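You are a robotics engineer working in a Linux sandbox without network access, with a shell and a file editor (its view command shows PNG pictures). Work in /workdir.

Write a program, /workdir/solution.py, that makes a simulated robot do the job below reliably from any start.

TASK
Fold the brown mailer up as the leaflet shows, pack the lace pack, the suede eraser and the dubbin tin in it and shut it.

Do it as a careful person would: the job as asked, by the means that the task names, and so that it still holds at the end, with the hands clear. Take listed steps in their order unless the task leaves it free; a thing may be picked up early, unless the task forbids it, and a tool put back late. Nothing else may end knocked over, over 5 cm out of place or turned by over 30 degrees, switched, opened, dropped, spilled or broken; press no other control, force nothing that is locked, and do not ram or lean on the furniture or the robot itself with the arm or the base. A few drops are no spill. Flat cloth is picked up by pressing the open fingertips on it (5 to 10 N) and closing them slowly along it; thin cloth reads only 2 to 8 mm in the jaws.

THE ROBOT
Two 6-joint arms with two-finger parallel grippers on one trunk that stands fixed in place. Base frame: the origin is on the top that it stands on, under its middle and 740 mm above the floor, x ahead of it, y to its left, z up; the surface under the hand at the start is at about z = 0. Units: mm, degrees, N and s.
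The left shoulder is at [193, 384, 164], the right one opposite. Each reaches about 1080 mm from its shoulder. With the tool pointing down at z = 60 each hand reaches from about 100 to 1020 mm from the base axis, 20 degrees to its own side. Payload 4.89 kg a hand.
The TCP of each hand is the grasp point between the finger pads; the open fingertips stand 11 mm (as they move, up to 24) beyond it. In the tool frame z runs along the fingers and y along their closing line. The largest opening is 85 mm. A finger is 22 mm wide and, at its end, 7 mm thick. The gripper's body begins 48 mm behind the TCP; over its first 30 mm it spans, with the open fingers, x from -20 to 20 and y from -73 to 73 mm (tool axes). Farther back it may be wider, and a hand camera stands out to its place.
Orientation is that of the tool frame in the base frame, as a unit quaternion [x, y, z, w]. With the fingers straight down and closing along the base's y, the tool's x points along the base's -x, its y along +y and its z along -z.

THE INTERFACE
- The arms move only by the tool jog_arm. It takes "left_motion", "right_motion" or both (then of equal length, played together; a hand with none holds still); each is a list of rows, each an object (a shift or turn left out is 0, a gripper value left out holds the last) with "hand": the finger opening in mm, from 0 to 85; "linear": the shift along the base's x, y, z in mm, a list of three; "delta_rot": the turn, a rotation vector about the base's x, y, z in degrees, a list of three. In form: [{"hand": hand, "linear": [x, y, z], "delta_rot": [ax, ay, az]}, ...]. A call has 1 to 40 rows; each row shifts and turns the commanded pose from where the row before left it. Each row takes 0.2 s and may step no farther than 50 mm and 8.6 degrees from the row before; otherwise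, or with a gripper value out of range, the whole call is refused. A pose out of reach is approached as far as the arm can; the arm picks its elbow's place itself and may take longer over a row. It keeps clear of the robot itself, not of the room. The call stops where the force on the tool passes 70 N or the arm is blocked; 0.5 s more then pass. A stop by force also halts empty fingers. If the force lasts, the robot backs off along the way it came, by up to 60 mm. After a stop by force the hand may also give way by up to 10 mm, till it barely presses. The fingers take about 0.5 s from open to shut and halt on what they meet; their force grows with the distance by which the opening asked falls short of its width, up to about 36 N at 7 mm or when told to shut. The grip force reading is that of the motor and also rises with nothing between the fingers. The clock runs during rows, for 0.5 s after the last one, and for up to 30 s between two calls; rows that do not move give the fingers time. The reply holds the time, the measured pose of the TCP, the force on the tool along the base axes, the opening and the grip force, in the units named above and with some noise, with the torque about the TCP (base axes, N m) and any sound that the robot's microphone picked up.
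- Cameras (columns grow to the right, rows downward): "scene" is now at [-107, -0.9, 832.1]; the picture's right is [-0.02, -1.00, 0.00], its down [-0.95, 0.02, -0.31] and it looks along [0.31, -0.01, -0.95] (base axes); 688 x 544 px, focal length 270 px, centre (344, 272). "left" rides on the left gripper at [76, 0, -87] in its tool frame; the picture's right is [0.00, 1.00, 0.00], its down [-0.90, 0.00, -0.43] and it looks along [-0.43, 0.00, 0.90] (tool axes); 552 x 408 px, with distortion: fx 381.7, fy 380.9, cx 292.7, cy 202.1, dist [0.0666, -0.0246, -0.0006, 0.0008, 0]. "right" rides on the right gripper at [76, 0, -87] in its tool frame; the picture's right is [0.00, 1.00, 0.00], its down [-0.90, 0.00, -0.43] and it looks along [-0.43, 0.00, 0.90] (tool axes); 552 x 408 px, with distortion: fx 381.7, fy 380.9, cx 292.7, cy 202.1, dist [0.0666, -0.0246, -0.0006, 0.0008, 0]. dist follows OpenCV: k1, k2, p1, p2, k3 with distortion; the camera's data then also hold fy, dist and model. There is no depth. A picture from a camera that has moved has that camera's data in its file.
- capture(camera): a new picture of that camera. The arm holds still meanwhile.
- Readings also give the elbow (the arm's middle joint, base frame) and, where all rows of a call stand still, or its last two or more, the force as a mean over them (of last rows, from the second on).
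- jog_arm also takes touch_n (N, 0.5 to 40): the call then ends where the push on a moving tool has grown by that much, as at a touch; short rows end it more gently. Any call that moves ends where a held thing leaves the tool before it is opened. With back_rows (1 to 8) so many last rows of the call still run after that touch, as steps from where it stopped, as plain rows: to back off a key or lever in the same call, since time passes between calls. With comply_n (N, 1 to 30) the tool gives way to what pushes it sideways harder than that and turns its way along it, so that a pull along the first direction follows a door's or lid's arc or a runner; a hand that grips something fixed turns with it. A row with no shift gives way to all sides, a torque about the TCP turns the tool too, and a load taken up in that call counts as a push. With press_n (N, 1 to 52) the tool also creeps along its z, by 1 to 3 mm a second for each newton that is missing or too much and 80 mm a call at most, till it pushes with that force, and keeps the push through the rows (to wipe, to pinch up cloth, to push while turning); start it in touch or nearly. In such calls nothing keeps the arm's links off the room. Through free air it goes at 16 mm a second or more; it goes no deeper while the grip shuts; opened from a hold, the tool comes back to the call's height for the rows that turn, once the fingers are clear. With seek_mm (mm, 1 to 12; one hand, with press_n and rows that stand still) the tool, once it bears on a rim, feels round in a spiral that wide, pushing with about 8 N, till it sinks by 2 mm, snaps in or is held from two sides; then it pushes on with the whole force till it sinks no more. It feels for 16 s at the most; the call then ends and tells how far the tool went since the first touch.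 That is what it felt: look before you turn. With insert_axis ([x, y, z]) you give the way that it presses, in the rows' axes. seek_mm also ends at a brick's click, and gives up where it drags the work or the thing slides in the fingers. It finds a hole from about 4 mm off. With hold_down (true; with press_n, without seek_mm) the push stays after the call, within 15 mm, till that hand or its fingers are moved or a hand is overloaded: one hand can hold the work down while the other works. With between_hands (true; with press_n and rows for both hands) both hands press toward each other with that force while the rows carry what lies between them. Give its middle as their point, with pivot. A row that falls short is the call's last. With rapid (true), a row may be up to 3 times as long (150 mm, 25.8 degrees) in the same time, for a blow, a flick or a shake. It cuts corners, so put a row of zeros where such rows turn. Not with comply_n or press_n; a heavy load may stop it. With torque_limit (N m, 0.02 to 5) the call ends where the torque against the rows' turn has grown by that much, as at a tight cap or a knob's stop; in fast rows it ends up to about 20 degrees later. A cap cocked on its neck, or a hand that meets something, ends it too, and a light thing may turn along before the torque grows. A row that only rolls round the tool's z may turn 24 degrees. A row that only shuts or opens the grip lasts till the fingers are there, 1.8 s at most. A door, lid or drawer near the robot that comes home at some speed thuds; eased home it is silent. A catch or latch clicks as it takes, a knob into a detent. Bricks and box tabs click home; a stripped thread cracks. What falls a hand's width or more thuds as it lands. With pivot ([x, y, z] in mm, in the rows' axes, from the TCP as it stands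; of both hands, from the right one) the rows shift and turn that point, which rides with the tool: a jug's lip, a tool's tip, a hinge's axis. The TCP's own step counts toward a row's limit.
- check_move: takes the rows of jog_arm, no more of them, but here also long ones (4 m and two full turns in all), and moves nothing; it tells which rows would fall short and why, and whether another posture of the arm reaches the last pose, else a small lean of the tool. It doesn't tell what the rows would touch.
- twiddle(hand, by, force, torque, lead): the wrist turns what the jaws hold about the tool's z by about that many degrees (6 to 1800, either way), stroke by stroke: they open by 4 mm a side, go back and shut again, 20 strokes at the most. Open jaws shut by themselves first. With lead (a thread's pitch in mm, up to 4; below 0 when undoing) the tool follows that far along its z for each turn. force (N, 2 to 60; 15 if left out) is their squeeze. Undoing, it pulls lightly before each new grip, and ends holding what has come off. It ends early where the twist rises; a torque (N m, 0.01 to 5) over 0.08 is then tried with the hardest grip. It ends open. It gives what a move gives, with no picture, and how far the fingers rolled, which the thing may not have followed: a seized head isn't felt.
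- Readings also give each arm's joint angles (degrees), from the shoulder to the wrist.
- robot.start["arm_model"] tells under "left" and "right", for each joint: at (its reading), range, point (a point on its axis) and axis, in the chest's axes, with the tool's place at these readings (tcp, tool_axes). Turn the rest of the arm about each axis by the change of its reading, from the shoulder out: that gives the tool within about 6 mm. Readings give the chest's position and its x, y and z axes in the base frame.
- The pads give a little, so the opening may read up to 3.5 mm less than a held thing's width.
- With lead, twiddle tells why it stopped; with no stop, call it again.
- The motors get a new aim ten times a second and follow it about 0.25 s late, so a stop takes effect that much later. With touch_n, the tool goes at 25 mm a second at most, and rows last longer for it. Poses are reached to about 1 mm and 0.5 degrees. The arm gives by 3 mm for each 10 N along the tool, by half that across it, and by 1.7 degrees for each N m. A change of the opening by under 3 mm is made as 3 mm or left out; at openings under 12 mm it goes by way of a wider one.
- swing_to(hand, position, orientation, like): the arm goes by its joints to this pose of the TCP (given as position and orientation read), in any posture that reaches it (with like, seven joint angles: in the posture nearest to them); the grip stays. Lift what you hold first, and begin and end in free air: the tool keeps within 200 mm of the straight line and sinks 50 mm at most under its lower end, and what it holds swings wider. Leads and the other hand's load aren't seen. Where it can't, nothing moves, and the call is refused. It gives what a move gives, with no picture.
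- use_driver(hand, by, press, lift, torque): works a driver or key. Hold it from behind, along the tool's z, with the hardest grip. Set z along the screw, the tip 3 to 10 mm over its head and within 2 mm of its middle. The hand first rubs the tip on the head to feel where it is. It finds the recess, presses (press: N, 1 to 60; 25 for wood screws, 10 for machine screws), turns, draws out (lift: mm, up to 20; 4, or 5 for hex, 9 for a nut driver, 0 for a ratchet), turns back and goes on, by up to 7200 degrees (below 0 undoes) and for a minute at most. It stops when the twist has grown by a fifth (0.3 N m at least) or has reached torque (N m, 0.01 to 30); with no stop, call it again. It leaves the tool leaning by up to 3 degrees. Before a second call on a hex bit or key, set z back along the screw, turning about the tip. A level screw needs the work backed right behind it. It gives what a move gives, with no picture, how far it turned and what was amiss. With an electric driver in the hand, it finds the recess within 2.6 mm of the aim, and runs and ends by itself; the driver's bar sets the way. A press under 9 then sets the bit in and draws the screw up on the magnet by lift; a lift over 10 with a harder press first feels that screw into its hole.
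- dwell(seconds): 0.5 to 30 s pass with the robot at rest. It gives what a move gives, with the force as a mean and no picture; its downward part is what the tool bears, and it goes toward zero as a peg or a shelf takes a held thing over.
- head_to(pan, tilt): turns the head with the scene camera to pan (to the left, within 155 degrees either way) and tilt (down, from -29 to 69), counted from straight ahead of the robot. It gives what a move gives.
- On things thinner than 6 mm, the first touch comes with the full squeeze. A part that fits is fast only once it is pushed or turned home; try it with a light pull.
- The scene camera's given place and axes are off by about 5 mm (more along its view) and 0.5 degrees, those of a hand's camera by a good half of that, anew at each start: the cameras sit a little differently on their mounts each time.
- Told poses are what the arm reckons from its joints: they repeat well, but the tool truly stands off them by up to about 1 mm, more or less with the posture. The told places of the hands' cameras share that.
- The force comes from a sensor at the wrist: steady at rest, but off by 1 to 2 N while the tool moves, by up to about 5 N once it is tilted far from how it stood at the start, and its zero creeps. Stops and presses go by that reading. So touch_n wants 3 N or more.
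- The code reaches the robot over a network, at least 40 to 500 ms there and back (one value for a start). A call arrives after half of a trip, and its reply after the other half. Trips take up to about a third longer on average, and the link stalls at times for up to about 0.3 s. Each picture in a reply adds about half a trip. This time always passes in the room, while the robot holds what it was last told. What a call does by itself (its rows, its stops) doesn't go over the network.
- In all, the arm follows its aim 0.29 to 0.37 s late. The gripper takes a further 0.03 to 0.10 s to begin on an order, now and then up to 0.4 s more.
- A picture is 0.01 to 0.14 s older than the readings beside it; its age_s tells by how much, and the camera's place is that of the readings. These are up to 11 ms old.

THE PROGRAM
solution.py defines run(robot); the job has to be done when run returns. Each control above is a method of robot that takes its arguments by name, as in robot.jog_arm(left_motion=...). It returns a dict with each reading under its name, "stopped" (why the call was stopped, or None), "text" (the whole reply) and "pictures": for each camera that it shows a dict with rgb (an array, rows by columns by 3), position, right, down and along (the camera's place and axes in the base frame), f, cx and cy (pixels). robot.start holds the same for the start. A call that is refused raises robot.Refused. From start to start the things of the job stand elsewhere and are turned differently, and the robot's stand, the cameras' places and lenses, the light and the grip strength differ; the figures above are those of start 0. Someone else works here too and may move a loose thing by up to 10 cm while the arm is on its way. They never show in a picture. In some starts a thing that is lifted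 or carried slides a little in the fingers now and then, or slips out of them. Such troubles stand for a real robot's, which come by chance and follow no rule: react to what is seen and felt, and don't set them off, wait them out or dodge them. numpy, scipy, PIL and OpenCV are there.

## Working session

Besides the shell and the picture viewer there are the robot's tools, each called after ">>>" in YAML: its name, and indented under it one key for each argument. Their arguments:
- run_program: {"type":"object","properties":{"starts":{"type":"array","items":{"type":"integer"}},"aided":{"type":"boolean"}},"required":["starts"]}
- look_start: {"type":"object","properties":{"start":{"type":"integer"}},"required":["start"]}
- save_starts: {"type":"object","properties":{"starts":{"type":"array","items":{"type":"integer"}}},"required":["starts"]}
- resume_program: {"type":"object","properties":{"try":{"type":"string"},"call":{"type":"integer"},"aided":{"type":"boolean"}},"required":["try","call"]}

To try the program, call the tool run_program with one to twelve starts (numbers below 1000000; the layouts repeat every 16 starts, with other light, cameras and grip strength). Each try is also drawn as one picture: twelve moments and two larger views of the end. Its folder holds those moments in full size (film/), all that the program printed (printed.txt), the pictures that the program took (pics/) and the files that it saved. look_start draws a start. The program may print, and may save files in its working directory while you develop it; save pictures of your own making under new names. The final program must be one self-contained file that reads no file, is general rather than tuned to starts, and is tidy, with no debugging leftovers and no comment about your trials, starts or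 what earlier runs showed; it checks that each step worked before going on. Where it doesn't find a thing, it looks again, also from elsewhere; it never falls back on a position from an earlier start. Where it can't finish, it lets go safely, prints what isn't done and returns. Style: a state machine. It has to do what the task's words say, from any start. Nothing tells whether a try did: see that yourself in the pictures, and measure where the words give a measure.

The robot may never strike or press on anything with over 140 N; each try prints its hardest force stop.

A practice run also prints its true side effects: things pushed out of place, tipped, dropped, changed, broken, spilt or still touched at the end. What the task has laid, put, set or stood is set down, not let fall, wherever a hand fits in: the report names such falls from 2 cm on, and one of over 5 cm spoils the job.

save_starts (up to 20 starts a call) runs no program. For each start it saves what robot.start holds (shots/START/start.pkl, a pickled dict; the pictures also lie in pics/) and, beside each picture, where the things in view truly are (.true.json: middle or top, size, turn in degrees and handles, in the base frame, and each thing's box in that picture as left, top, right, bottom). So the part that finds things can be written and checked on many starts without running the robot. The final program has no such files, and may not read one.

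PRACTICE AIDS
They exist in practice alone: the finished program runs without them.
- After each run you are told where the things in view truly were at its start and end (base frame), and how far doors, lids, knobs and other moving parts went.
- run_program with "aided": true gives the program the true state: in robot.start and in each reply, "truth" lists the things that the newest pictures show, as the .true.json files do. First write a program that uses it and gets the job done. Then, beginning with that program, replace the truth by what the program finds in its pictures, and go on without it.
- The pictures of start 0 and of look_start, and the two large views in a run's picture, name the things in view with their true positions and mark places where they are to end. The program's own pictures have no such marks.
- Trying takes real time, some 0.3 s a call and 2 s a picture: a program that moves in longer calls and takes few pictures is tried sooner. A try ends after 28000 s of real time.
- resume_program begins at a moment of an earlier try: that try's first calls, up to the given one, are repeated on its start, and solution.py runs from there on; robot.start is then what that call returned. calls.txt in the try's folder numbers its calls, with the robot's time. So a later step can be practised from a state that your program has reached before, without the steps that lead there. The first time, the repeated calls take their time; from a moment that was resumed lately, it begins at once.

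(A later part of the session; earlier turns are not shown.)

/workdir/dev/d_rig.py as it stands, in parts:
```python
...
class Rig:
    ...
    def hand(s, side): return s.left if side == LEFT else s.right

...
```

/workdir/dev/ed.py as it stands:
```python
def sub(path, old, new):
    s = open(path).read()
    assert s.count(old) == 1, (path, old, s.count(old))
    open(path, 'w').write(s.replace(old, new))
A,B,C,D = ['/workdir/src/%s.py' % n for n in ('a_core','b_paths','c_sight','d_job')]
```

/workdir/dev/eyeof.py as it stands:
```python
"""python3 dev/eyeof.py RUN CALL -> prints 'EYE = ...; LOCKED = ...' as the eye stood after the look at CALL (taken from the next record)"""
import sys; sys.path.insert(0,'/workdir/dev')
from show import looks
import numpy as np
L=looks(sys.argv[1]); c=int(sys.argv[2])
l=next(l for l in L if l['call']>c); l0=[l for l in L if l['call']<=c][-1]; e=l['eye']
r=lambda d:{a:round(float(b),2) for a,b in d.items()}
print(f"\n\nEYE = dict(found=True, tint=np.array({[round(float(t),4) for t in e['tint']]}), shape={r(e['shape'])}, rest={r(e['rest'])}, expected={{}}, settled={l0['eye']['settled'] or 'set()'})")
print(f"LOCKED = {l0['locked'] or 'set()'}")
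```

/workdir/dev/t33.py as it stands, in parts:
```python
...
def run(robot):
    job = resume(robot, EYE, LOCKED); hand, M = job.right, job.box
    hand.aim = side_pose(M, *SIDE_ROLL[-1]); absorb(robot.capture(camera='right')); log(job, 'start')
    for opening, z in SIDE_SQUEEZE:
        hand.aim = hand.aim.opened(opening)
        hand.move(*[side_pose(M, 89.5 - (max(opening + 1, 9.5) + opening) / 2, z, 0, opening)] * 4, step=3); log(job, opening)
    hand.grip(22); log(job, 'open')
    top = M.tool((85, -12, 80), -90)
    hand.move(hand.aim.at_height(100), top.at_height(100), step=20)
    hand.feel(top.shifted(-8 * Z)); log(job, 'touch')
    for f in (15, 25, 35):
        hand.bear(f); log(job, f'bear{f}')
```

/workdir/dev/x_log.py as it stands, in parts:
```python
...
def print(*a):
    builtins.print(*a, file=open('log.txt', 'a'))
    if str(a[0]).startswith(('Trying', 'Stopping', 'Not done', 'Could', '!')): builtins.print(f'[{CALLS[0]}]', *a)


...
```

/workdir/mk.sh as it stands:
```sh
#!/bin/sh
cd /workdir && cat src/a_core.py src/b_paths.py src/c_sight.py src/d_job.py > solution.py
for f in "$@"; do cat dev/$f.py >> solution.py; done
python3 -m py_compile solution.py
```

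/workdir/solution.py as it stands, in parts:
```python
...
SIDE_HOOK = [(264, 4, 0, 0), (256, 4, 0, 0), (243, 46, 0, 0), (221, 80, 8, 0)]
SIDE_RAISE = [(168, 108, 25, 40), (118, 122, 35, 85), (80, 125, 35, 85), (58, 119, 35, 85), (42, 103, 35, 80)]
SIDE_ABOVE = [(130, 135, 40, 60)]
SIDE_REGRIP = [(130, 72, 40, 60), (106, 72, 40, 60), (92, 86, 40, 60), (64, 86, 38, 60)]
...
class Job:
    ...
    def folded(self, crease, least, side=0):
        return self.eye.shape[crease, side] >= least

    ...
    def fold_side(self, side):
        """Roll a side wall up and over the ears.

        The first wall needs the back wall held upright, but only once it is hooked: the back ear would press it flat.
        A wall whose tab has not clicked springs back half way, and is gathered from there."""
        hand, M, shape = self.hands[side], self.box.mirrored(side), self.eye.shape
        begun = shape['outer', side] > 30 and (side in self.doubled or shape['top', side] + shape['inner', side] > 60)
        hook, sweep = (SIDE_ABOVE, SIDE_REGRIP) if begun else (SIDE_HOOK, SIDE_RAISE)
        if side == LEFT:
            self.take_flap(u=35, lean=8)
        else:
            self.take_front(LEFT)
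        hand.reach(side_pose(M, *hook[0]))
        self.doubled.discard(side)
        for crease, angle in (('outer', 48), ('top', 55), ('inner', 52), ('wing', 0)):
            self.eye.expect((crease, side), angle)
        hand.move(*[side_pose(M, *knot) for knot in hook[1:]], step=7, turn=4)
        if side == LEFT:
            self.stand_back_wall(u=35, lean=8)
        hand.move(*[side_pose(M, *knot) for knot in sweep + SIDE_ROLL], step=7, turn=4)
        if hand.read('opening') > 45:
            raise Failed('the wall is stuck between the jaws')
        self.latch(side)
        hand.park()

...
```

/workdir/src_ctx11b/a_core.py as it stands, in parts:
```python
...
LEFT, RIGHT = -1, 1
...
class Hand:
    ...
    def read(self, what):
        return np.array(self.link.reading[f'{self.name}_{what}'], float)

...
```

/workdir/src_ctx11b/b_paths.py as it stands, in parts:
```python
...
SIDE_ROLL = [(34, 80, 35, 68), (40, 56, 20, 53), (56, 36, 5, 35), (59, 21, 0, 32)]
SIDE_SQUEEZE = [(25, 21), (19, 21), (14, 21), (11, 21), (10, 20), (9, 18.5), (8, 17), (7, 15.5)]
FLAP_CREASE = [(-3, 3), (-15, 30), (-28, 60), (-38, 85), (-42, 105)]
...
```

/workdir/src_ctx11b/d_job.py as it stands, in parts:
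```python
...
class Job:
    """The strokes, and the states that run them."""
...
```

>>> resume_program:
  try: "065_start214"
  call: 298
  aided: true

```text
start 214: the program ran to its end; ended at 856 s after 16 calls; force stops 0; side effects: kit box front is still touched; kit box right roll is still touched; picture: runs/070_start214/film.png
truly, at the start (base frame, mm): brown mailer middle [167.0, -70.0, 2.0], turned -126.0 degrees; lace pack middle [173.0, 254.0, 12.0], turned -86.0 degrees; brown mailer inside top [171.0, -73.0, 3.0], turned -126.0 degrees; suede eraser middle [117.0, 248.0, 12.0], turned -81.0 degrees; dubbin tin middle [50.0, 241.0, 13.0], turned -84.0 degrees; mailer leaflet middle [570.0, -106.0, 133.0], turned -105.0 degrees; brown mailer left inner wall middle [288.0, 98.0, 2.0], turned to 0.0 degrees (shut 90.0, open 0.0); brown mailer left lid wing middle [371.0, -87.0, 2.0], turned to 0.0 degrees (shut 90.0, open 0.0); brown mailer left wall top middle [264.0, 65.0, 2.0], turned to 0.0 degrees (shut 90.0, open 0.0); brown mailer left back ear middle [301.0, -34.0, 2.0], turned to 0.0 degrees (shut 90.0, open 0.0); orange t-shirt middle [351.0, 300.0, 30.0], its own corners (two of the hem, then the upper outer ends) [[274.0, 321.0, 2.0], [340.0, 271.0, 4.0], [339.0, 214.0, 1.0], [296.0, 389.0, 1.0]], the middle of its top edge [450.0, 275.0, 9.0], 18% lying open; brown mailer left outer wall middle [241.0, 32.0, 2.0], turned to -0.0 degrees (shut 90.0, open 0.0); brown mailer lid middle [311.0, -173.0, 2.0], turned to -0.0 degrees (shut 90.0, open 0.0); brown mailer left front ear middle [159.0, 68.0, 2.0], turned to -0.0 degrees (shut 90.0, open 0.0); brown mailer back wall middle [240.0, -122.0, 2.0], turned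 to -0.0 degrees (shut 90.0, open 0.0); brown mailer tuck flap middle [379.0, -222.0, 2.0], turned to -0.0 degrees (shut 90.0, open 0.0)
truly, at the end (base frame, mm): brown mailer middle [290.0, 8.0, 2.0], turned -85.0 degrees; lace pack middle [173.0, 254.0, 12.0], turned -86.0 degrees; brown mailer inside top [294.0, 8.0, 3.0], turned -85.0 degrees; suede eraser middle [117.0, 248.0, 12.0], turned -81.0 degrees; dubbin tin middle [50.0, 241.0, 13.0], turned -84.0 degrees; brown mailer right wall top middle [297.0, -76.0, 76.0], turned to 94.8 degrees (shut 90.0, open 0.0); brown mailer left wall top middle [283.0, 93.0, 77.0], turned to 91.0 degrees (shut 90.0, open 0.0); brown mailer left inner wall middle [283.0, 89.0, 40.0], turned to 88.5 degrees (shut 90.0, open 0.0); brown mailer right inner wall middle [297.0, -73.0, 39.0], turned to 84.7 degrees (shut 90.0, open 0.0); brown mailer front wall middle [239.0, 3.0, 39.0], turned to 90.1 degrees (shut 90.0, open 0.0); brown mailer right outer wall middle [298.0, -80.0, 39.0], turned to 90.2 degrees (shut 90.0, open 0.0); brown mailer right front ear middle [269.0, -79.0, 37.0], turned to 89.8 degrees (shut 90.0, open 0.0); brown mailer right lid wing middle [352.0, -92.0, 125.0], turned to -0.0 degrees (shut 90.0, open 0.0); brown mailer lid middle [343.0, 12.0, 126.0], turned to 0.5 degrees (shut 90.0, open 0.0); brown mailer back wall middle [342.0, 12.0, 39.0], turned to 89.3 degrees (shut 90.0, open 0.0); brown mailer left lid wing middle [333.0, 117.0, 125.0], turned to -0.0 degrees (shut 90.0, open 0.0)
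truly, parts that move: brown mailer left inner wall turns from 90 (shut) to 0 (open) degrees: 0 at the start, -0.1 to 107.2 on the way, 88.5 at the end; brown mailer left lid wing turns from 90 (shut) to 0 (open) degrees: 0 at the start, 0 to 0 on the way, -0 at the end; brown mailer left wall top turns from 90 (shut) to 0 (open) degrees: 0 at the start, -0.1 to 99.2 on the way, 91 at the end; brown mailer left back ear turns from 90 (shut) to 0 (open) degrees: 0 at the start, -32.3 to 89.7 on the way, 89.4 at the end; brown mailer left outer wall turns from 90 (shut) to 0 (open) degrees: -0 at the start, -0.2 to 90.1 on the way, 89.6 at the end; brown mailer lid turns from 90 (shut) to 0 (open) degrees: -0 at the start, -0.6 to 8.7 on the way, 0.5 at the end; brown mailer left front ear turns from 90 (shut) to 0 (open) degrees: -0 at the start, -41.7 to 172 on the way, 89.5 at the end; brown mailer back wall turns from 90 (shut) to 0 (open) degrees: -0 at the start, -0 to 150 on the way, 89.3 at the end
start tip [ 74.9 -16.3  21.5] F [ 2.9 -0.9  3.8] op 32.9 g 1.9 O90.3 T99.2 I57.0 tab 50.7,6.4 BW89.1 FW90.2 BEnan FE90.0 clicks 0 [ 1.6 -0.8]
25 tip [ 77.1 -15.6  21.2] F [ 2.9 -0.8  0.8] op 27.3 g 3.7 O90.0 T97.9 I63.7 tab 57.4,4.1 BW89.1 FW90.2 BEnan FE89.7 clicks 0 [ 0.6 -0.7]
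19 tip [ 79.4 -16.7  21.9] F [ 1.  -0.2 -0.1] op 24.8 g 11.6 O89.5 T91.7 I72.6 tab 60.8,4.0 BW89.1 FW90.1 BEnan FE89.7 clicks 0 [ 1.6 -0.8]
14 tip [ 81.5 -15.8  22.2] F [ 1.3 -0.7  3.1] op 19.9 g 10.4 O89.2 T80.9 I88.2 tab 67.1,3.8 BW89.1 FW90.1 BEnan FE89.4 clicks 0 [ 1.6 -0.8]
11 tip [ 83.4 -16.   22.6] F [2.8 0.5 1.9] op 16.1 g 10.4 O89.6 T73.1 I100.1 tab 72.7,3.6 BW89.1 FW90.1 BEnan FE89.4 clicks 0 [ 1.6 -0.8]
10 tip [ 84.  -16.   22.7] F [ 3.6 -0.6  5.5] op 14.7 g 9.6 O89.7 T71.5 I102.9 tab 74.4,3.6 BW89.1 FW90.1 BEnan FE89.5 clicks 0 [ 1.6 -0.8]
9 tip [ 84.5 -15.9  22.5] F [ 3.7 -2.1 10.8] op 14.0 g 9.9 O89.8 T70.5 I105.0 tab 75.9,3.5 BW89.1 FW90.1 BEnan FE89.5 clicks 0 [ 1.6 -0.8]
8 tip [ 84.8 -15.6  21.4] F [ 2.8 -1.6 10.8] op 12.9 g 9.4 O89.9 T69.5 I107.2 tab 77.5,3.5 BW89.1 FW90.1 BEnan FE89.5 clicks 0 [ 1.6 -0.8]
7 tip [ 85.8 -15.6  18.9] F [ 4.3 -0.2  9.4] op 10.8 g 8.6 O90.2 T68.9 I109.8 tab 80.2,3.4 BW89.1 FW90.1 BEnan FE89.8 clicks 0 [ 1.6 -0.8]
open tip [ 86.5 -15.6  18.6] F [ 0.  -1.   0.3] op 22.0 g 0.0 O89.8 T77.1 I102.2 tab 80.7,2.6 BW89.1 FW90.1 BEnan FE89.5 clicks 0 [ 1.6 -0.8]
touch tip [ 84.5 -12.1  78.8] F [0.3 0.4 0.5] op 0.0 g 10.7 O89.7 T80.7 I98.7 tab 80.8,2.2 BWnan FW90.1 BEnan FE89.5 clicks 1 [ 1.6 -0.8]
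bear15 tip [ 84.1 -12.   77.1] F [-0.9 -2.7 13.9] op 0.0 g 10.4 O89.7 T94.3 I85.1 tab 80.7,0.7 BWnan FW90.1 BEnan FE89.5 clicks 1 [ 1.6 -0.8]
bear25 tip [ 83.8 -11.9  76.9] F [-0.4 -5.2 24.7] op 0.0 g 10.6 O89.8 T94.7 I84.7 tab 80.7,0.6 BWnan FW90.1 BEnan FE89.5 clicks 1 [ 1.6 -0.8]
bear35 tip [ 83.3 -11.9  76.8] F [ 0.5 -7.6 35.1] op 0.0 g 10.2 O90.2 T94.8 I84.7 tab 80.9,0.5 BWnan FW90.1 BEnan FE89.8 clicks 1 [ 1.6 -0.8]
```

```bash
cd /workdir
sed -i 's/for opening, z in SIDE_SQUEEZE:/for opening, z in SIDE_SQUEEZE + [(6, 15.5), (5, 15.5), (4, 15.5)]:/; s/(15, 25, 35)/(15,)/; s/log(job, opening)$/opening < 9 and log(job, opening)/' dev/t33.py; ./mk.sh x_log x_resume eye214 t33
```

```text
(no output)
```

>>> resume_program:
  try: "065_start214"
  call: 298
  aided: true

```text
start 214: the program ran to its end; ended at 857 s after 17 calls; force stops 0; side effects: kit box front is still touched; kit box right roll is still touched; picture: runs/071_start214/film.png
truly, at the start (base frame, mm): brown mailer middle [167.0, -70.0, 2.0], turned -126.0 degrees; lace pack middle [173.0, 254.0, 12.0], turned -86.0 degrees; brown mailer inside top [171.0, -73.0, 3.0], turned -126.0 degrees; suede eraser middle [117.0, 248.0, 12.0], turned -81.0 degrees; dubbin tin middle [50.0, 241.0, 13.0], turned -84.0 degrees; mailer leaflet middle [570.0, -106.0, 133.0], turned -105.0 degrees; brown mailer left inner wall middle [288.0, 98.0, 2.0], turned to 0.0 degrees (shut 90.0, open 0.0); brown mailer left lid wing middle [371.0, -87.0, 2.0], turned to 0.0 degrees (shut 90.0, open 0.0); brown mailer left wall top middle [264.0, 65.0, 2.0], turned to 0.0 degrees (shut 90.0, open 0.0); brown mailer left back ear middle [301.0, -34.0, 2.0], turned to 0.0 degrees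 (shut 90.0, open 0.0); orange t-shirt middle [351.0, 300.0, 30.0], its own corners (two of the hem, then the upper outer ends) [[274.0, 321.0, 2.0], [340.0, 271.0, 4.0], [339.0, 214.0, 1.0], [296.0, 389.0, 1.0]], the middle of its top edge [450.0, 275.0, 9.0], 18% lying open; brown mailer left outer wall middle [241.0, 32.0, 2.0], turned to -0.0 degrees (shut 90.0, open 0.0); brown mailer lid middle [311.0, -173.0, 2.0], turned to -0.0 degrees (shut 90.0, open 0.0); brown mailer left front ear middle [159.0, 68.0, 2.0], turned to -0.0 degrees (shut 90.0, open 0.0); brown mailer back wall middle [240.0, -122.0, 2.0], turned to -0.0 degrees (shut 90.0, open 0.0); brown mailer tuck flap middle [379.0, -222.0, 2.0], turned to -0.0 degrees (shut 90.0, open 0.0)
truly, at the end (base frame, mm): brown mailer middle [290.0, 8.0, 2.0], turned -85.0 degrees; lace pack middle [173.0, 254.0, 12.0], turned -86.0 degrees; brown mailer inside top [294.0, 8.0, 3.0], turned -85.0 degrees; suede eraser middle [117.0, 248.0, 12.0], turned -81.0 degrees; dubbin tin middle [50.0, 241.0, 13.0], turned -84.0 degrees; brown mailer right wall top middle [297.0, -77.0, 76.0], turned to 93.6 degrees (shut 90.0, open 0.0); brown mailer left wall top middle [283.0, 93.0, 77.0], turned to 91.0 degrees (shut 90.0, open 0.0); brown mailer left inner wall middle [283.0, 89.0, 40.0], turned to 88.5 degrees (shut 90.0, open 0.0); brown mailer right inner wall middle [297.0, -73.0, 39.0], turned to 85.9 degrees (shut 90.0, open 0.0); brown mailer front wall middle [239.0, 3.0, 39.0], turned to 90.1 degrees (shut 90.0, open 0.0); brown mailer right outer wall middle [298.0, -80.0, 39.0], turned to 90.0 degrees (shut 90.0, open 0.0); brown mailer left outer wall middle [282.0, 96.0, 39.0], turned to 89.6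 degrees (shut 90.0, open 0.0); brown mailer right front ear middle [269.0, -79.0, 37.0], turned to 89.5 degrees (shut 90.0, open 0.0); brown mailer right lid wing middle [352.0, -92.0, 125.0], turned to -0.0 degrees (shut 90.0, open 0.0); brown mailer lid middle [343.0, 12.0, 126.0], turned to 0.5 degrees (shut 90.0, open 0.0); brown mailer back wall middle [342.0, 12.0, 39.0], turned to 89.2 degrees (shut 90.0, open 0.0)
truly, parts that move: brown mailer left inner wall turns from 90 (shut) to 0 (open) degrees: 0 at the start, 0 to 88.5 on the way, 88.5 at the end; brown mailer left lid wing turns from 90 (shut) to 0 (open) degrees: 0 at the start, 0 to 0 on the way, -0 at the end; brown mailer left wall top turns from 90 (shut) to 0 (open) degrees: 0 at the start, 0 to 91 on the way, 91 at the end; brown mailer left back ear turns from 90 (shut) to 0 (open) degrees: 0 at the start, 0 to 0 on the way, 0 at the end; brown mailer left outer wall turns from 90 (shut) to 0 (open) degrees: -0 at the start, -0 to 89.6 on the way, 89.6 at the end; brown mailer lid turns from 90 (shut) to 0 (open) degrees: -0 at the start, -0 to 0.5 on the way, 0.5 at the end; brown mailer left front ear turns from 90 (shut) to 0 (open) degrees: -0 at the start, -0 to -0 on the way, -0 at the end; brown mailer back wall turns from 90 (shut) to 0 (open) degrees: -0 at the start, -0 to 89.2 on the way, 89.2 at the end
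start tip [ 74.9 -16.3  21.5] F [ 2.9 -0.9  3.8] op 32.9 g 1.9 O90.3 T99.2 I57.0 tab 50.7,6.4 BW89.1 FW90.2 BEnan FE90.0 clicks 0 [ 1.6 -0.8]
8 tip [ 84.8 -15.6  21.4] F [ 2.8 -1.5 10.8] op 12.9 g 9.4 O89.9 T69.5 I107.2 tab 77.5,3.5 BW89.1 FW90.1 BEnan FE89.5 clicks 0 [ 1.6 -0.8]
7 tip [ 85.8 -15.6  18.9] F [ 4.3 -0.4  9.2] op 10.8 g 8.6 O90.2 T68.9 I109.8 tab 80.2,3.4 BW89.1 FW90.1 BEnan FE89.8 clicks 0 [ 1.6 -0.8]
6 tip [ 86.  -15.6  17.9] F [4.1 0.4 7. ] op 9.4 g 8.3 O90.3 T76.4 I103.8 tab 81.9,2.6 BW89.1 FW90.1 BEnan FE89.8 clicks 0 [ 0.6 -0.7]
5 tip [ 85.9 -15.6  17.8] F [ 4.8 -1.7  7.1] op 9.4 g 9.9 O90.3 T77.0 I103.2 tab 81.9,2.5 BW89.1 FW90.1 BEnan FE89.8 clicks 0 [ 0.6 -0.7]
4 tip [ 85.9 -15.5  17.8] F [ 5.2 -1.6  7.3] op 9.4 g 12.2 O90.3 T77.1 I103.1 tab 81.9,2.5 BW89.1 FW90.1 BEnan FE89.8 clicks 0 [ 0.6 -0.7]
open tip [ 86.3 -15.6  17.8] F [-0.3 -0.7 -0.3] op 21.7 g 0.1 O89.7 T77.9 I101.4 tab 80.7,2.5 BW89.1 FW90.1 BEnan FE89.5 clicks 0 [ 1.6 -0.8]
touch tip [ 84.6 -12.   78.8] F [ 0.2 -0.   0.6] op 0.0 g 16.0 O89.7 T80.8 I98.5 tab 80.7,2.2 BW89.1 FW90.1 BEnan FE89.5 clicks 1 [ 1.6 -0.8]
bear15 tip [ 83.9 -11.9  77.1] F [-0.4 -3.4 15.2] op 0.0 g 10.4 O90.0 T93.6 I85.9 tab 80.8,0.7 BW89.2 FW90.1 BEnan FE89.5 clicks 1 [ 1.6 -0.8]
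```

```bash
cd /workdir; cat > /tmp/e4.py <<'EOF'
exec(open('/workdir/dev/ed.py').read())
sub(B, "SIDE_SQUEEZE = [(25, 21), (19, 21), (14, 21), (11, 21), (10, 20), (9, 18.5), (8, 17), (7, 15.5)]",
 "SIDE_SQUEEZE = [(25, 21), (19, 21), (14, 21), (11, 21), (10, 20), (9, 18.5), (8, 17), (7, 15.5), (6, 15.5), (5, 15.5),\n                (4, 15.5)]")
sub(D, ''', z, 0, opening)] * 4, step=3)
''', ''', z, 0, opening)] * 4, step=3)
            if opening <= 7 and hand.read('opening') < 10:
                break
''')
EOF
python3 /tmp/e4.py; cp -r src src_ctx11c; cat > dev/y4.py <<'EOF'


L = ('squeeze', LEFT)
PLANS = {k: {L: 3 + k % 2} for k in range(16)}
_phases = Job.phases
Job.phases = lambda self: _phases(self)[:7]
_fs = Job.fold_side
def fold_side(self, side):
    _fs(self, side); print('!   doubled', self.doubled, 'locked', self.locked)
Job.fold_side = fold_side
EOF
./mk.sh x_log x_sab y4; python3 -c "import solution"
```

```text
(no output)
```

>>> run_program:
  starts: [189,162,166]
  aided: true

```text
start 189: the program ran to its end; ended at 617 s after 240 calls; force stops 1, the hardest at 70 N; side effects: none; picture: runs/072_start189/film.png
truly, at the start (base frame, mm): brown mailer middle [145.0, -105.0, 2.0], turned -70.0 degrees; lace pack middle [195.0, 245.0, 12.0], turned -86.0 degrees; brown mailer inside top [149.0, -104.0, 3.0], turned -70.0 degrees; suede eraser middle [139.0, 240.0, 12.0], turned -81.0 degrees; dubbin tin middle [72.0, 233.0, 13.0], turned -84.0 degrees; door lever middle [664.0, 661.0, 281.0], turned to -0.0 degrees (shut 0.0, open 40.0); mailer leaflet middle [546.0, -118.0, 133.0], turned -82.0 degrees; brown mailer tuck flap middle [389.0, -16.0, 2.0], turned to -0.0 degrees (shut 90.0, open 0.0); brown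 mailer lid middle [311.0, -45.0, 2.0], turned to -0.0 degrees (shut 90.0, open 0.0); brown mailer right lid wing middle [346.0, -143.0, 2.0], turned to 0.0 degrees (shut 90.0, open 0.0); brown mailer left lid wing middle [273.0, 53.0, 2.0], turned to 0.0 degrees (shut 90.0, open 0.0); brown mailer back wall middle [229.0, -75.0, 2.0], turned to -0.0 degrees (shut 90.0, open 0.0); brown mailer right back ear middle [264.0, -176.0, 2.0], turned to 0.0 degrees (shut 90.0, open 0.0); orange t-shirt middle [351.0, 300.0, 30.0], its own corners (two of the hem, then the upper outer ends) [[274.0, 321.0, 2.0], [340.0, 271.0, 4.0], [339.0, 214.0, 1.0], [296.0, 389.0, 1.0]], the middle of its top edge [450.0, 275.0, 9.0], 18% lying open; brown mailer left back ear middle [190.0, 26.0, 2.0], turned to 0.0 degrees (shut 90.0, open 0.0); door middle [664.0, 950.0, 259.0], turned to 0.0 degrees (shut 0.0, open 100.0)
truly, at the end (base frame, mm): brown mailer middle [292.0, -87.0, 2.0], turned -93.0 degrees; brown mailer inside top [296.0, -87.0, 3.0], turned -93.0 degrees; suede eraser middle [139.0, 240.0, 12.0], turned -81.0 degrees; dubbin tin middle [72.0, 233.0, 13.0], turned -84.0 degrees; brown mailer right lid wing middle [340.0, -194.0, 125.0], turned to 0.0 degrees (shut 90.0, open 0.0); brown mailer tuck flap middle [345.0, -89.0, 210.0], turned to 0.4 degrees (shut 90.0, open 0.0); orange t-shirt middle [351.0, 300.0, 30.0], its own corners (two of the hem, then the upper outer ends) [[274.0, 321.0, 2.0], [340.0, 271.0, 4.0], [339.0, 214.0, 1.0], [296.0, 389.0, 1.0]], the middle of its top edge [450.0, 275.0, 9.0], 18% lying open; brown mailer left lid wing middle [350.0, 15.0, 125.0], turned to -0.0 degrees (shut 90.0, open 0.0); brown mailer lid middle [345.0, -89.0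, 126.0], turned to 0.8 degrees (shut 90.0, open 0.0); brown mailer right back ear middle [320.0, -183.0, 38.0], turned to 63.4 degrees (shut 90.0, open 0.0); brown mailer right inner wall middle [283.0, -293.0, 2.0], turned to 0.2 degrees (shut 90.0, open 0.0); yellow t-shirt middle [317.0, -507.0, 30.0], its own corners (two of the hem, then the upper outer ends) [[283.0, -579.0, 2.0], [343.0, -523.0, 4.0], [399.0, -533.0, 1.0], [220.0, -545.0, 1.0]], the middle of its top edge [359.0, -414.0, 9.0], 18% lying open; brown mailer right wall top middle [284.0, -254.0, 2.0], turned to 0.3 degrees (shut 90.0, open 0.0); brown mailer right front ear middle [259.0, -171.0, 38.0], turned to 88.6 degrees (shut 90.0, open 0.0); brown mailer left wall top middle [296.0, -2.0, 76.0], turned to 91.2 degrees (shut 90.0, open 0.0); brown mailer right outer wall middle [286.0, -213.0, 2.0], turned to -0.0 degrees (shut 90.0, open 0.0)
truly, parts that move: door lever turns from 0 (shut) to 40 (open) degrees: -0 at the start, -0 to -0 on the way, -0 at the end; brown mailer tuck flap turns from 90 (shut) to 0 (open) degrees: -0 at the start, -1.6 to 2.2 on the way, 0.4 at the end; brown mailer lid turns from 90 (shut) to 0 (open) degrees: -0 at the start, -0.3 to 8.4 on the way, 0.8 at the end; brown mailer right lid wing turns from 90 (shut) to 0 (open) degrees: 0 at the start, 0 to 0 on the way, 0 at the end; brown mailer left lid wing turns from 90 (shut) to 0 (open) degrees: 0 at the start, 0 to 0 on the way, -0 at the end; brown mailer back wall turns from 90 (shut) to 0 (open) degrees: -0 at the start, -0 to 149.8 on the way, 89 at the end; brown mailer right back ear turns from 90 (shut) to 0 (open) degrees: 0 at the start, -29.9 to 63.7 on the way, 63.4 at the end; brown mailer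 left back ear turns from 90 (shut) to 0 (open) degrees: 0 at the start, -29.9 to 89.8 on the way, 89.4 at the end
[0] ! layout 13 {('squeeze', -1): 4}
[102] ! [102] stop: stopped in row 3 (right hand): the force on the tool passed its limit 
[102] Trying to raise the front wall: a move stopped in row 3 (right hand): the force on the tool passed its limit at 70 N (the readings are from after the stop); the commanded pose is now the measured one.
[234] !   doubled set() locked {-1}

start 162: the program ran to its end; ended at 732 s after 258 calls; force stops 0; side effects: none; picture: runs/072_start162/film.png
truly, at the start (base frame, mm): brown mailer middle [153.0, -85.0, 2.0], turned -69.0 degrees; lace pack middle [188.0, 237.0, 12.0], turned -96.0 degrees; brown mailer inside top [157.0, -83.0, 3.0], turned -69.0 degrees; suede eraser middle [132.0, 241.0, 12.0], turned -91.0 degrees; dubbin tin middle [65.0, 246.0, 13.0], turned -94.0 degrees; door lever middle [664.0, 661.0, 281.0], turned to -0.0 degrees (shut 0.0, open 40.0); mailer leaflet middle [582.0, -55.0, 133.0], turned -81.0 degrees; brown mailer tuck flap middle [396.0, 8.0, 2.0], turned to -0.0 degrees (shut 90.0, open 0.0); brown mailer lid middle [318.0, -22.0, 2.0], turned to -0.0 degrees (shut 90.0, open 0.0); brown mailer left lid wing middle [280.0, 75.0, 2.0], turned to 0.0 degrees (shut 90.0, open 0.0); brown mailer right lid wing middle [354.0, -120.0, 2.0], turned to 0.0 degrees (shut 90.0, open 0.0); orange t-shirt middle [351.0, 300.0, 30.0], its own corners (two of the hem, then the upper outer ends) [[274.0, 321.0, 2.0], [340.0, 271.0, 4.0], [339.0, 214.0, 1.0], [296.0, 389.0, 1.0]], the middle of its top edge [450.0, 275.0, 9.0], 18% lying open; brown mailer back wall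 middle [236.0, -53.0, 2.0], turned to -0.0 degrees (shut 90.0, open 0.0); brown mailer left back ear middle [197.0, 47.0, 2.0], turned to 0.0 degrees (shut 90.0, open 0.0); brown mailer right back ear middle [273.0, -154.0, 2.0], turned to 0.0 degrees (shut 90.0, open 0.0); brown mailer left outer wall middle [108.0, 33.0, 2.0], turned to -0.0 degrees (shut 90.0, open 0.0)
truly, at the end (base frame, mm): brown mailer middle [278.0, -83.0, 2.0], turned -93.0 degrees; lace pack middle [189.0, 239.0, 12.0], turned -96.0 degrees; brown mailer inside top [282.0, -84.0, 3.0], turned -93.0 degrees; suede eraser middle [133.0, 242.0, 12.0], turned -91.0 degrees; dubbin tin middle [65.0, 247.0, 13.0], turned -94.0 degrees; brown mailer right lid wing middle [327.0, -191.0, 125.0], turned to 0.0 degrees (shut 90.0, open 0.0); brown mailer tuck flap middle [334.0, -86.0, 210.0], turned to 1.0 degrees (shut 90.0, open 0.0); orange t-shirt middle [351.0, 300.0, 30.0], its own corners (two of the hem, then the upper outer ends) [[274.0, 321.0, 2.0], [340.0, 271.0, 4.0], [339.0, 214.0, 1.0], [296.0, 389.0, 1.0]], the middle of its top edge [450.0, 275.0, 9.0], 18% lying open; brown mailer left lid wing middle [338.0, 18.0, 125.0], turned to -0.1 degrees (shut 90.0, open 0.0); brown mailer lid middle [333.0, -86.0, 126.0], turned to 0.5 degrees (shut 90.0, open 0.0); brown mailer right back ear middle [305.0, -180.0, 38.0], turned to 63.5 degrees (shut 90.0, open 0.0); brown mailer right inner wall middle [267.0, -290.0, 2.0], turned to 0.1 degrees (shut 90.0, open 0.0); yellow t-shirt middle [317.0, -507.0, 30.0], its own corners (two of the hem, then the upper outer ends) [[283.0, -579.0, 2.0], [343.0, -523.0, 4.0], [399.0, -533.0, 1.0], [220.0, -545.0, 1.0]], the middle of its top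 edge [359.0, -414.0, 9.0], 18% lying open; brown mailer right wall top middle [269.0, -250.0, 2.0], turned to 0.2 degrees (shut 90.0, open 0.0); brown mailer right front ear middle [244.0, -166.0, 38.0], turned to 90.6 degrees (shut 90.0, open 0.0); brown mailer left wall top middle [283.0, 2.0, 77.0], turned to 90.7 degrees (shut 90.0, open 0.0)
truly, parts that move: door lever turns from 0 (shut) to 40 (open) degrees: -0 at the start, -0 to -0 on the way, -0 at the end; brown mailer tuck flap turns from 90 (shut) to 0 (open) degrees: -0 at the start, -1.3 to 3.7 on the way, 1 at the end; brown mailer lid turns from 90 (shut) to 0 (open) degrees: -0 at the start, -0.2 to 8 on the way, 0.5 at the end; brown mailer left lid wing turns from 90 (shut) to 0 (open) degrees: 0 at the start, -0.1 to 0 on the way, -0.1 at the end; brown mailer right lid wing turns from 90 (shut) to 0 (open) degrees: 0 at the start, 0 to 0 on the way, 0 at the end; brown mailer back wall turns from 90 (shut) to 0 (open) degrees: -0 at the start, -0 to 150.4 on the way, 88.4 at the end; brown mailer left back ear turns from 90 (shut) to 0 (open) degrees: 0 at the start, -34 to 89.9 on the way, 89.4 at the end; brown mailer right back ear turns from 90 (shut) to 0 (open) degrees: 0 at the start, -34 to 63.8 on the way, 63.5 at the end
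[0] ! layout 2 {('squeeze', -1): 3}
[223] !   doubled {-1} locked set()
[251] !   doubled {-1} locked {-1}

start 166: the program ran to its end; ended at 786 s after 322 calls; force stops 0; side effects: none; picture: runs/072_start166/film.png
truly, at the start (base frame, mm): brown mailer middle [167.0, -70.0, 2.0], turned -126.0 degrees; lace pack middle [173.0, 254.0, 12.0], turned -86.0 degrees; brown mailer inside top [171.0, -73.0, 3.0], turned -126.0 degrees; suede eraser middle [117.0, 248.0, 12.0], turned -81.0 degrees; dubbin tin middle [50.0, 241.0, 13.0], turned -84.0 degrees; door lever middle [664.0, 661.0, 281.0], turned to -0.0 degrees (shut 0.0, open 40.0); mailer leaflet middle [570.0, -106.0, 133.0], turned -105.0 degrees; brown mailer left inner wall middle [288.0, 98.0, 2.0], turned to 0.0 degrees (shut 90.0, open 0.0); orange t-shirt middle [351.0, 300.0, 30.0], its own corners (two of the hem, then the upper outer ends) [[274.0, 321.0, 2.0], [340.0, 271.0, 4.0], [339.0, 214.0, 1.0], [296.0, 389.0, 1.0]], the middle of its top edge [450.0, 275.0, 9.0], 18% lying open; brown mailer left wall top middle [264.0, 65.0, 2.0], turned to 0.0 degrees (shut 90.0, open 0.0); brown mailer left lid wing middle [371.0, -87.0, 2.0], turned to 0.0 degrees (shut 90.0, open 0.0); brown mailer left back ear middle [301.0, -34.0, 2.0], turned to 0.0 degrees (shut 90.0, open 0.0); brown mailer left outer wall middle [241.0, 32.0, 2.0], turned to -0.0 degrees (shut 90.0, open 0.0); brown mailer lid middle [311.0, -173.0, 2.0], turned to -0.0 degrees (shut 90.0, open 0.0); brown mailer left front ear middle [159.0, 68.0, 2.0], turned to -0.0 degrees (shut 90.0, open 0.0); brown mailer back wall middle [240.0, -122.0, 2.0], turned to -0.0 degrees (shut 90.0, open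 0.0)
truly, at the end (base frame, mm): brown mailer middle [280.0, -85.0, 2.0], turned -92.0 degrees; lace pack middle [173.0, 254.0, 12.0], turned -86.0 degrees; brown mailer inside top [284.0, -85.0, 3.0], turned -92.0 degrees; suede eraser middle [117.0, 248.0, 12.0], turned -81.0 degrees; dubbin tin middle [50.0, 241.0, 13.0], turned -84.0 degrees; brown mailer right lid wing middle [329.0, -192.0, 125.0], turned to -0.0 degrees (shut 90.0, open 0.0); brown mailer tuck flap middle [334.0, -88.0, 210.0], turned to 0.3 degrees (shut 90.0, open 0.0); orange t-shirt middle [351.0, 300.0, 30.0], its own corners (two of the hem, then the upper outer ends) [[274.0, 321.0, 2.0], [340.0, 271.0, 4.0], [339.0, 214.0, 1.0], [296.0, 389.0, 1.0]], the middle of its top edge [450.0, 275.0, 9.0], 18% lying open; brown mailer left lid wing middle [337.0, 17.0, 125.0], turned to -0.0 degrees (shut 90.0, open 0.0); brown mailer lid middle [333.0, -88.0, 126.0], turned to 0.7 degrees (shut 90.0, open 0.0); brown mailer right back ear middle [307.0, -182.0, 38.0], turned to 63.1 degrees (shut 90.0, open 0.0); brown mailer right inner wall middle [271.0, -292.0, 2.0], turned to -0.1 degrees (shut 90.0, open 0.0); yellow t-shirt middle [317.0, -507.0, 30.0], its own corners (two of the hem, then the upper outer ends) [[283.0, -579.0, 2.0], [343.0, -523.0, 4.0], [399.0, -533.0, 1.0], [220.0, -545.0, 1.0]], the middle of its top edge [359.0, -414.0, 9.0], 18% lying open; brown mailer right wall top middle [273.0, -252.0, 2.0], turned to -0.0 degrees (shut 90.0, open 0.0); brown mailer right front ear middle [246.0, -169.0, 38.0], turned to 88.8 degrees (shut 90.0, open 0.0); brown mailer left wall top middle [283.0, 0.0, 76.0], turned to 91.1 degrees (shut 90.0, open 0.0)
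truly, parts that move: door lever turns from 0 (shut) to 40 (open) degrees: -0 at the start, -0 to -0 on the way, -0 at the end; brown mailer left inner wall turns from 90 (shut) to 0 (open) degrees: 0 at the start, 0 to 110.7 on the way, 88.3 at the end; brown mailer left wall top turns from 90 (shut) to 0 (open) degrees: 0 at the start, 0 to 98.1 on the way, 91.1 at the end; brown mailer left lid wing turns from 90 (shut) to 0 (open) degrees: 0 at the start, 0 to 0 on the way, -0 at the end; brown mailer left back ear turns from 90 (shut) to 0 (open) degrees: 0 at the start, -30 to 89.7 on the way, 89.4 at the end; brown mailer left outer wall turns from 90 (shut) to 0 (open) degrees: -0 at the start, -0.2 to 90.2 on the way, 89.6 at the end; brown mailer lid turns from 90 (shut) to 0 (open) degrees: -0 at the start, -0.7 to 8.1 on the way, 0.7 at the end; brown mailer left front ear turns from 90 (shut) to 0 (open) degrees: -0 at the start, -37.1 to 172 on the way, 89.4 at the end
[0] ! layout 6 {('squeeze', -1): 3}
[258] !   doubled set() locked set()
[286] !   doubled {-1} locked set()
[315] !   doubled {-1} locked {-1}
```

```bash
cd /workdir; head -14 runs/072_start189/log.txt | cut -c1-130; sed -n 88,106p runs/072_start189/calls.txt | awk '{printf "%s:%s ", $1, $2}'; echo; grep -n "raise the front\|move the mailer" runs/065_start219/log.txt | cut -c1-80; n=$(grep "move the mailer" runs/065_start219/log.txt | head -1 | sed 's/^\[\([0-9]*\)\].*/\1/'); sed -n "$n,$((n+20))p" runs/065_start219/calls.txt | awk '{printf "%s:%s ", $1, $2}'; echo; grep -l "raise the front wall: the left arm stopped" runs/*/printed.txt; grep -h "left wall" runs/072_start166/log.txt | cut -c1-150
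```

```text
! layout 13 {('squeeze', -1): 4}
[13] 25s find the mailer: (143,-105,-70) e[-2.  -0.3  0.3] ag0.87
    mount [-1.2, 0.09, -2.05, -0.06, 0.19, -0.0] /workdir/runs/072_start189
  [32] stop: stopped in row 3 (right hand): the held thing left the tool; the comma
[36] 88s lift the lid off the table: (142,-104,-72) e[-1.8  0.   0.3] ag0.86 BW=40/39
[46] 113s make room round the mailer: (210,-105,-68) e[-1.2  0.8  0.5] ag0.93 BW=36/36
[59] 149s make room round the mailer: (215,-111,-85) e[-0.7  0.7 -0.3] ag0.87
[80] 205s fold the back wall: (216,-105,-86) e[-1.2  0.9  0.1] ag0.86 BW=82/81 LBE=-12/-12 RBE=-12/-12
[90] 227s move the mailer out: (269,-83,-72) e[-0.5  0.4 -0. ] ag0.91
! [102] stop: stopped in row 3 (right hand): the force on the tool passed its limit 
Trying to raise the front wall: a move stopped in row 3 (right hand): the force on the tool passed its limit at 70 N (the readings
[110] 277s raise the front wall: (273,-82,-73) e[-0.8  1.5 -0.3] ag0.87
[134] 339s raise the front wall: (277,-83,-75) e[-1.5  0.4  0.3] ag0.86 FW=24/24
[155] 389s fold the front wall: (277,-78,-75) e[-1.3  1.   0.3] ag0.91 FW=86/85 LFE=-15/-16 RFE=-15/-16
88:223.4 89:226.9 90:227.0 91:231.5 92:235.4 93:238.9 94:240.8 95:245.1 96:249.2 97:252.6 98:253.5 99:258.6 100:259.8 101:261.1 102:262.5 103:263.8 104:265.9 105:267.2 106:269.2 
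7:[79] 220s move the mailer out: (271,-80,-72) ag0.90
8:[108] 296s raise the front wall: (274,-81,-74) ag0.89 FW=27
79:220.1 80:225.0 81:229.4 82:233.3 83:235.5 84:240.0 85:241.2 86:242.3 87:246.7 88:250.6 89:251.8 90:256.8 91:258.4 92:260.0 93:261.7 94:263.1 95:264.3 96:265.8 97:273.0 98:276.1 99:277.8 
runs/058_start155/printed.txt
runs/059_start166/printed.txt
[238] 590s start the left wall: (296,-84,-93) e[0.7 0.7 0.2] ag0.82 BW=71/70 LOW=21
[263] 652s lock the left wall: (287,-86,-93) e[-0.2 -1.4  0.4] ag0.79 BW=87/86 LBE=64/90 LOW=88/90 LWT=17/70 LIW=3/108
[291] 720s lock the left wall: (281,-85,-92) e[ 0.1  0.2 -0.2] ag0.83 LWT=55/70 LIW=52/109
[321] 782s lock the left wall: (280,-84,-92) e[-0.4  0.7 -0.2] ag0.83
```

```bash
cd /workdir; cat > /tmp/e5.py <<'EOF'
exec(open('/workdir/dev/ed.py').read())
sub(D, '''        begun = shape['outer', side] > 30 and (side in self.doubled or shape['top', side] + shape['inner', side] > 60)
        hook, sweep = (SIDE_ABOVE, SIDE_REGRIP) if begun else (SIDE_HOOK, SIDE_RAISE)
''', '''        curled = side in self.doubled or shape['top', side] + shape['inner', side] > 60
        begun = self.folded('outer', 30 if curled else 70, side)
        hook, sweep = (SIDE_ABOVE, SIDE_REGRIP) if begun else (SIDE_HOOK, SIDE_RAISE)
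''')
sub(D, "A wall whose tab has not clicked springs back half way, and is gathered from there.", "A wall whose tab has not clicked stays up or springs back half way, and is gathered from there.")
EOF
python3 /tmp/e5.py; ./mk.sh; cp -r src src_final1; cp solution.py final1.py; python3 -c "import solution; print('ok')"; awk 'length>120' solution.py | wc -l; wc -l solution.py; grep -n "#" solution.py | cut -c1-140; grep -n "open(\|pickle\|truth\|print(" solution.py; python3 - <<'EOF'
import ast,re
s=open('/workdir/solution.py').read(); t=ast.parse(s)
names=[n.name for n in ast.walk(t) if isinstance(n,(ast.FunctionDef,ast.ClassDef))]+[x.id for n in t.body if isinstance(n,ast.Assign) for tg in n.targets for x in ast.walk(tg) if isinstance(x,ast.Name)]
print('unused:',[n for n in names if len(re.findall(r'\b'+n+r'\b',s))<2])
EOF
sed -n '/def fold_side/,/def note_locked/p' solution.py
```

```text
ok
0
1338 solution.py
24:# ---------------------------------------------------------------- poses
128:# ---------------------------------------------------------------- hands
307:# ---------------------------------------------------------------- paths
308:# In a mailer's frame u runs to the right and v toward the lid, from the middle of the floor.
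470:# ---------------------------------------------------------------- shapes
507:# A good is known by its coloured solids and their range of tint, counted from the card's; its place in
508:# the box is at (u, v), and length leaves room for the eraser's bare end whichever way it points.
550:# ---------------------------------------------------------------- sight
855:# ---------------------------------------------------------------- the job
956:    # -- holding and moving the mailer
1015:    # -- folding
1231:    # -- packing
945:                print(f'Trying to {state.aim}: {failure}.')
1332:        print(f'Stopping: {failure}.')
1333:        print('Not done: ' + ', '.join(state.aim for phase in [waiting] + phases[1:] for state in phase) + '.')
1338:        print(f'Could not clear the hands: {failure}.')
unused: []
    def fold_side(self, side):
        """Roll a side wall up and over the ears.

        The first wall needs the back wall held upright, but only once it is hooked: the back ear would press it flat.
        A wall whose tab has not clicked stays up or springs back half way, and is gathered from there."""
        hand, M, shape = self.hands[side], self.box.mirrored(side), self.eye.shape
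        curled = side in self.doubled or shape['top', side] + shape['inner', side] > 60
        begun = self.folded('outer', 30 if curled else 70, side)
        hook, sweep = (SIDE_ABOVE, SIDE_REGRIP) if begun else (SIDE_HOOK, SIDE_RAISE)
        if side == LEFT:
            self.take_flap(u=35, lean=8)
        else:
            self.take_front(LEFT)
        hand.reach(side_pose(M, *hook[0]))
        self.doubled.discard(side)
        for crease, angle in (('outer', 48), ('top', 55), ('inner', 52), ('wing', 0)):
            self.eye.expect((crease, side), angle)
        hand.move(*[side_pose(M, *knot) for knot in hook[1:]], step=7, turn=4)
        if side == LEFT:
            self.stand_back_wall(u=35, lean=8)
        hand.move(*[side_pose(M, *knot) for knot in sweep + SIDE_ROLL], step=7, turn=4)
        if hand.read('opening') > 45:
            raise Failed('the wall is stuck between the jaws')
        self.latch(side)
        hand.park()

    def latch(self, side):
        """Squeeze the doubled wall slowly, so that its tab finds the slot, and press it down till it clicks."""
        hand, M, clicks = self.hands[side], self.box.mirrored(side), self.link.clicks
        for opening, z in SIDE_SQUEEZE:
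            hand.aim = hand.aim.opened(opening)
            hand.move(*[side_pose(M, 89.5 - (max(opening + 1, 9.5) + opening) / 2, z, 0, opening)] * 4, step=3)
            if opening <= 7 and hand.read('opening') < 10:
                break
        if hand.read('grasp_force') > 3:
            self.doubled.add(side)
        hand.grip(22)
        top = M.tool((85, -12, 80), -90)
        hand.move(hand.aim.at_height(100), top.at_height(100), step=20)
        if hand.feel(top.shifted(-8 * Z)):
            hand.bear(15)
        if self.link.clicks > clicks:
            self.note_locked(side)

    def note_locked(self, side):
```

```bash
cd /workdir && ls && wc solution.py && cmp solution.py final1.py && echo same
```

```text
__pycache__
build.sh
dev
final1.py
mk.sh
pics
runs
shots
solution.py
src
src_ctx10a
src_ctx11a
src_ctx11b
src_ctx11c
src_ctx5
src_ctx7a
src_ctx8a
src_ctx9a
src_final1
start0
tmp
 1338  7145 62618 solution.py
same
```

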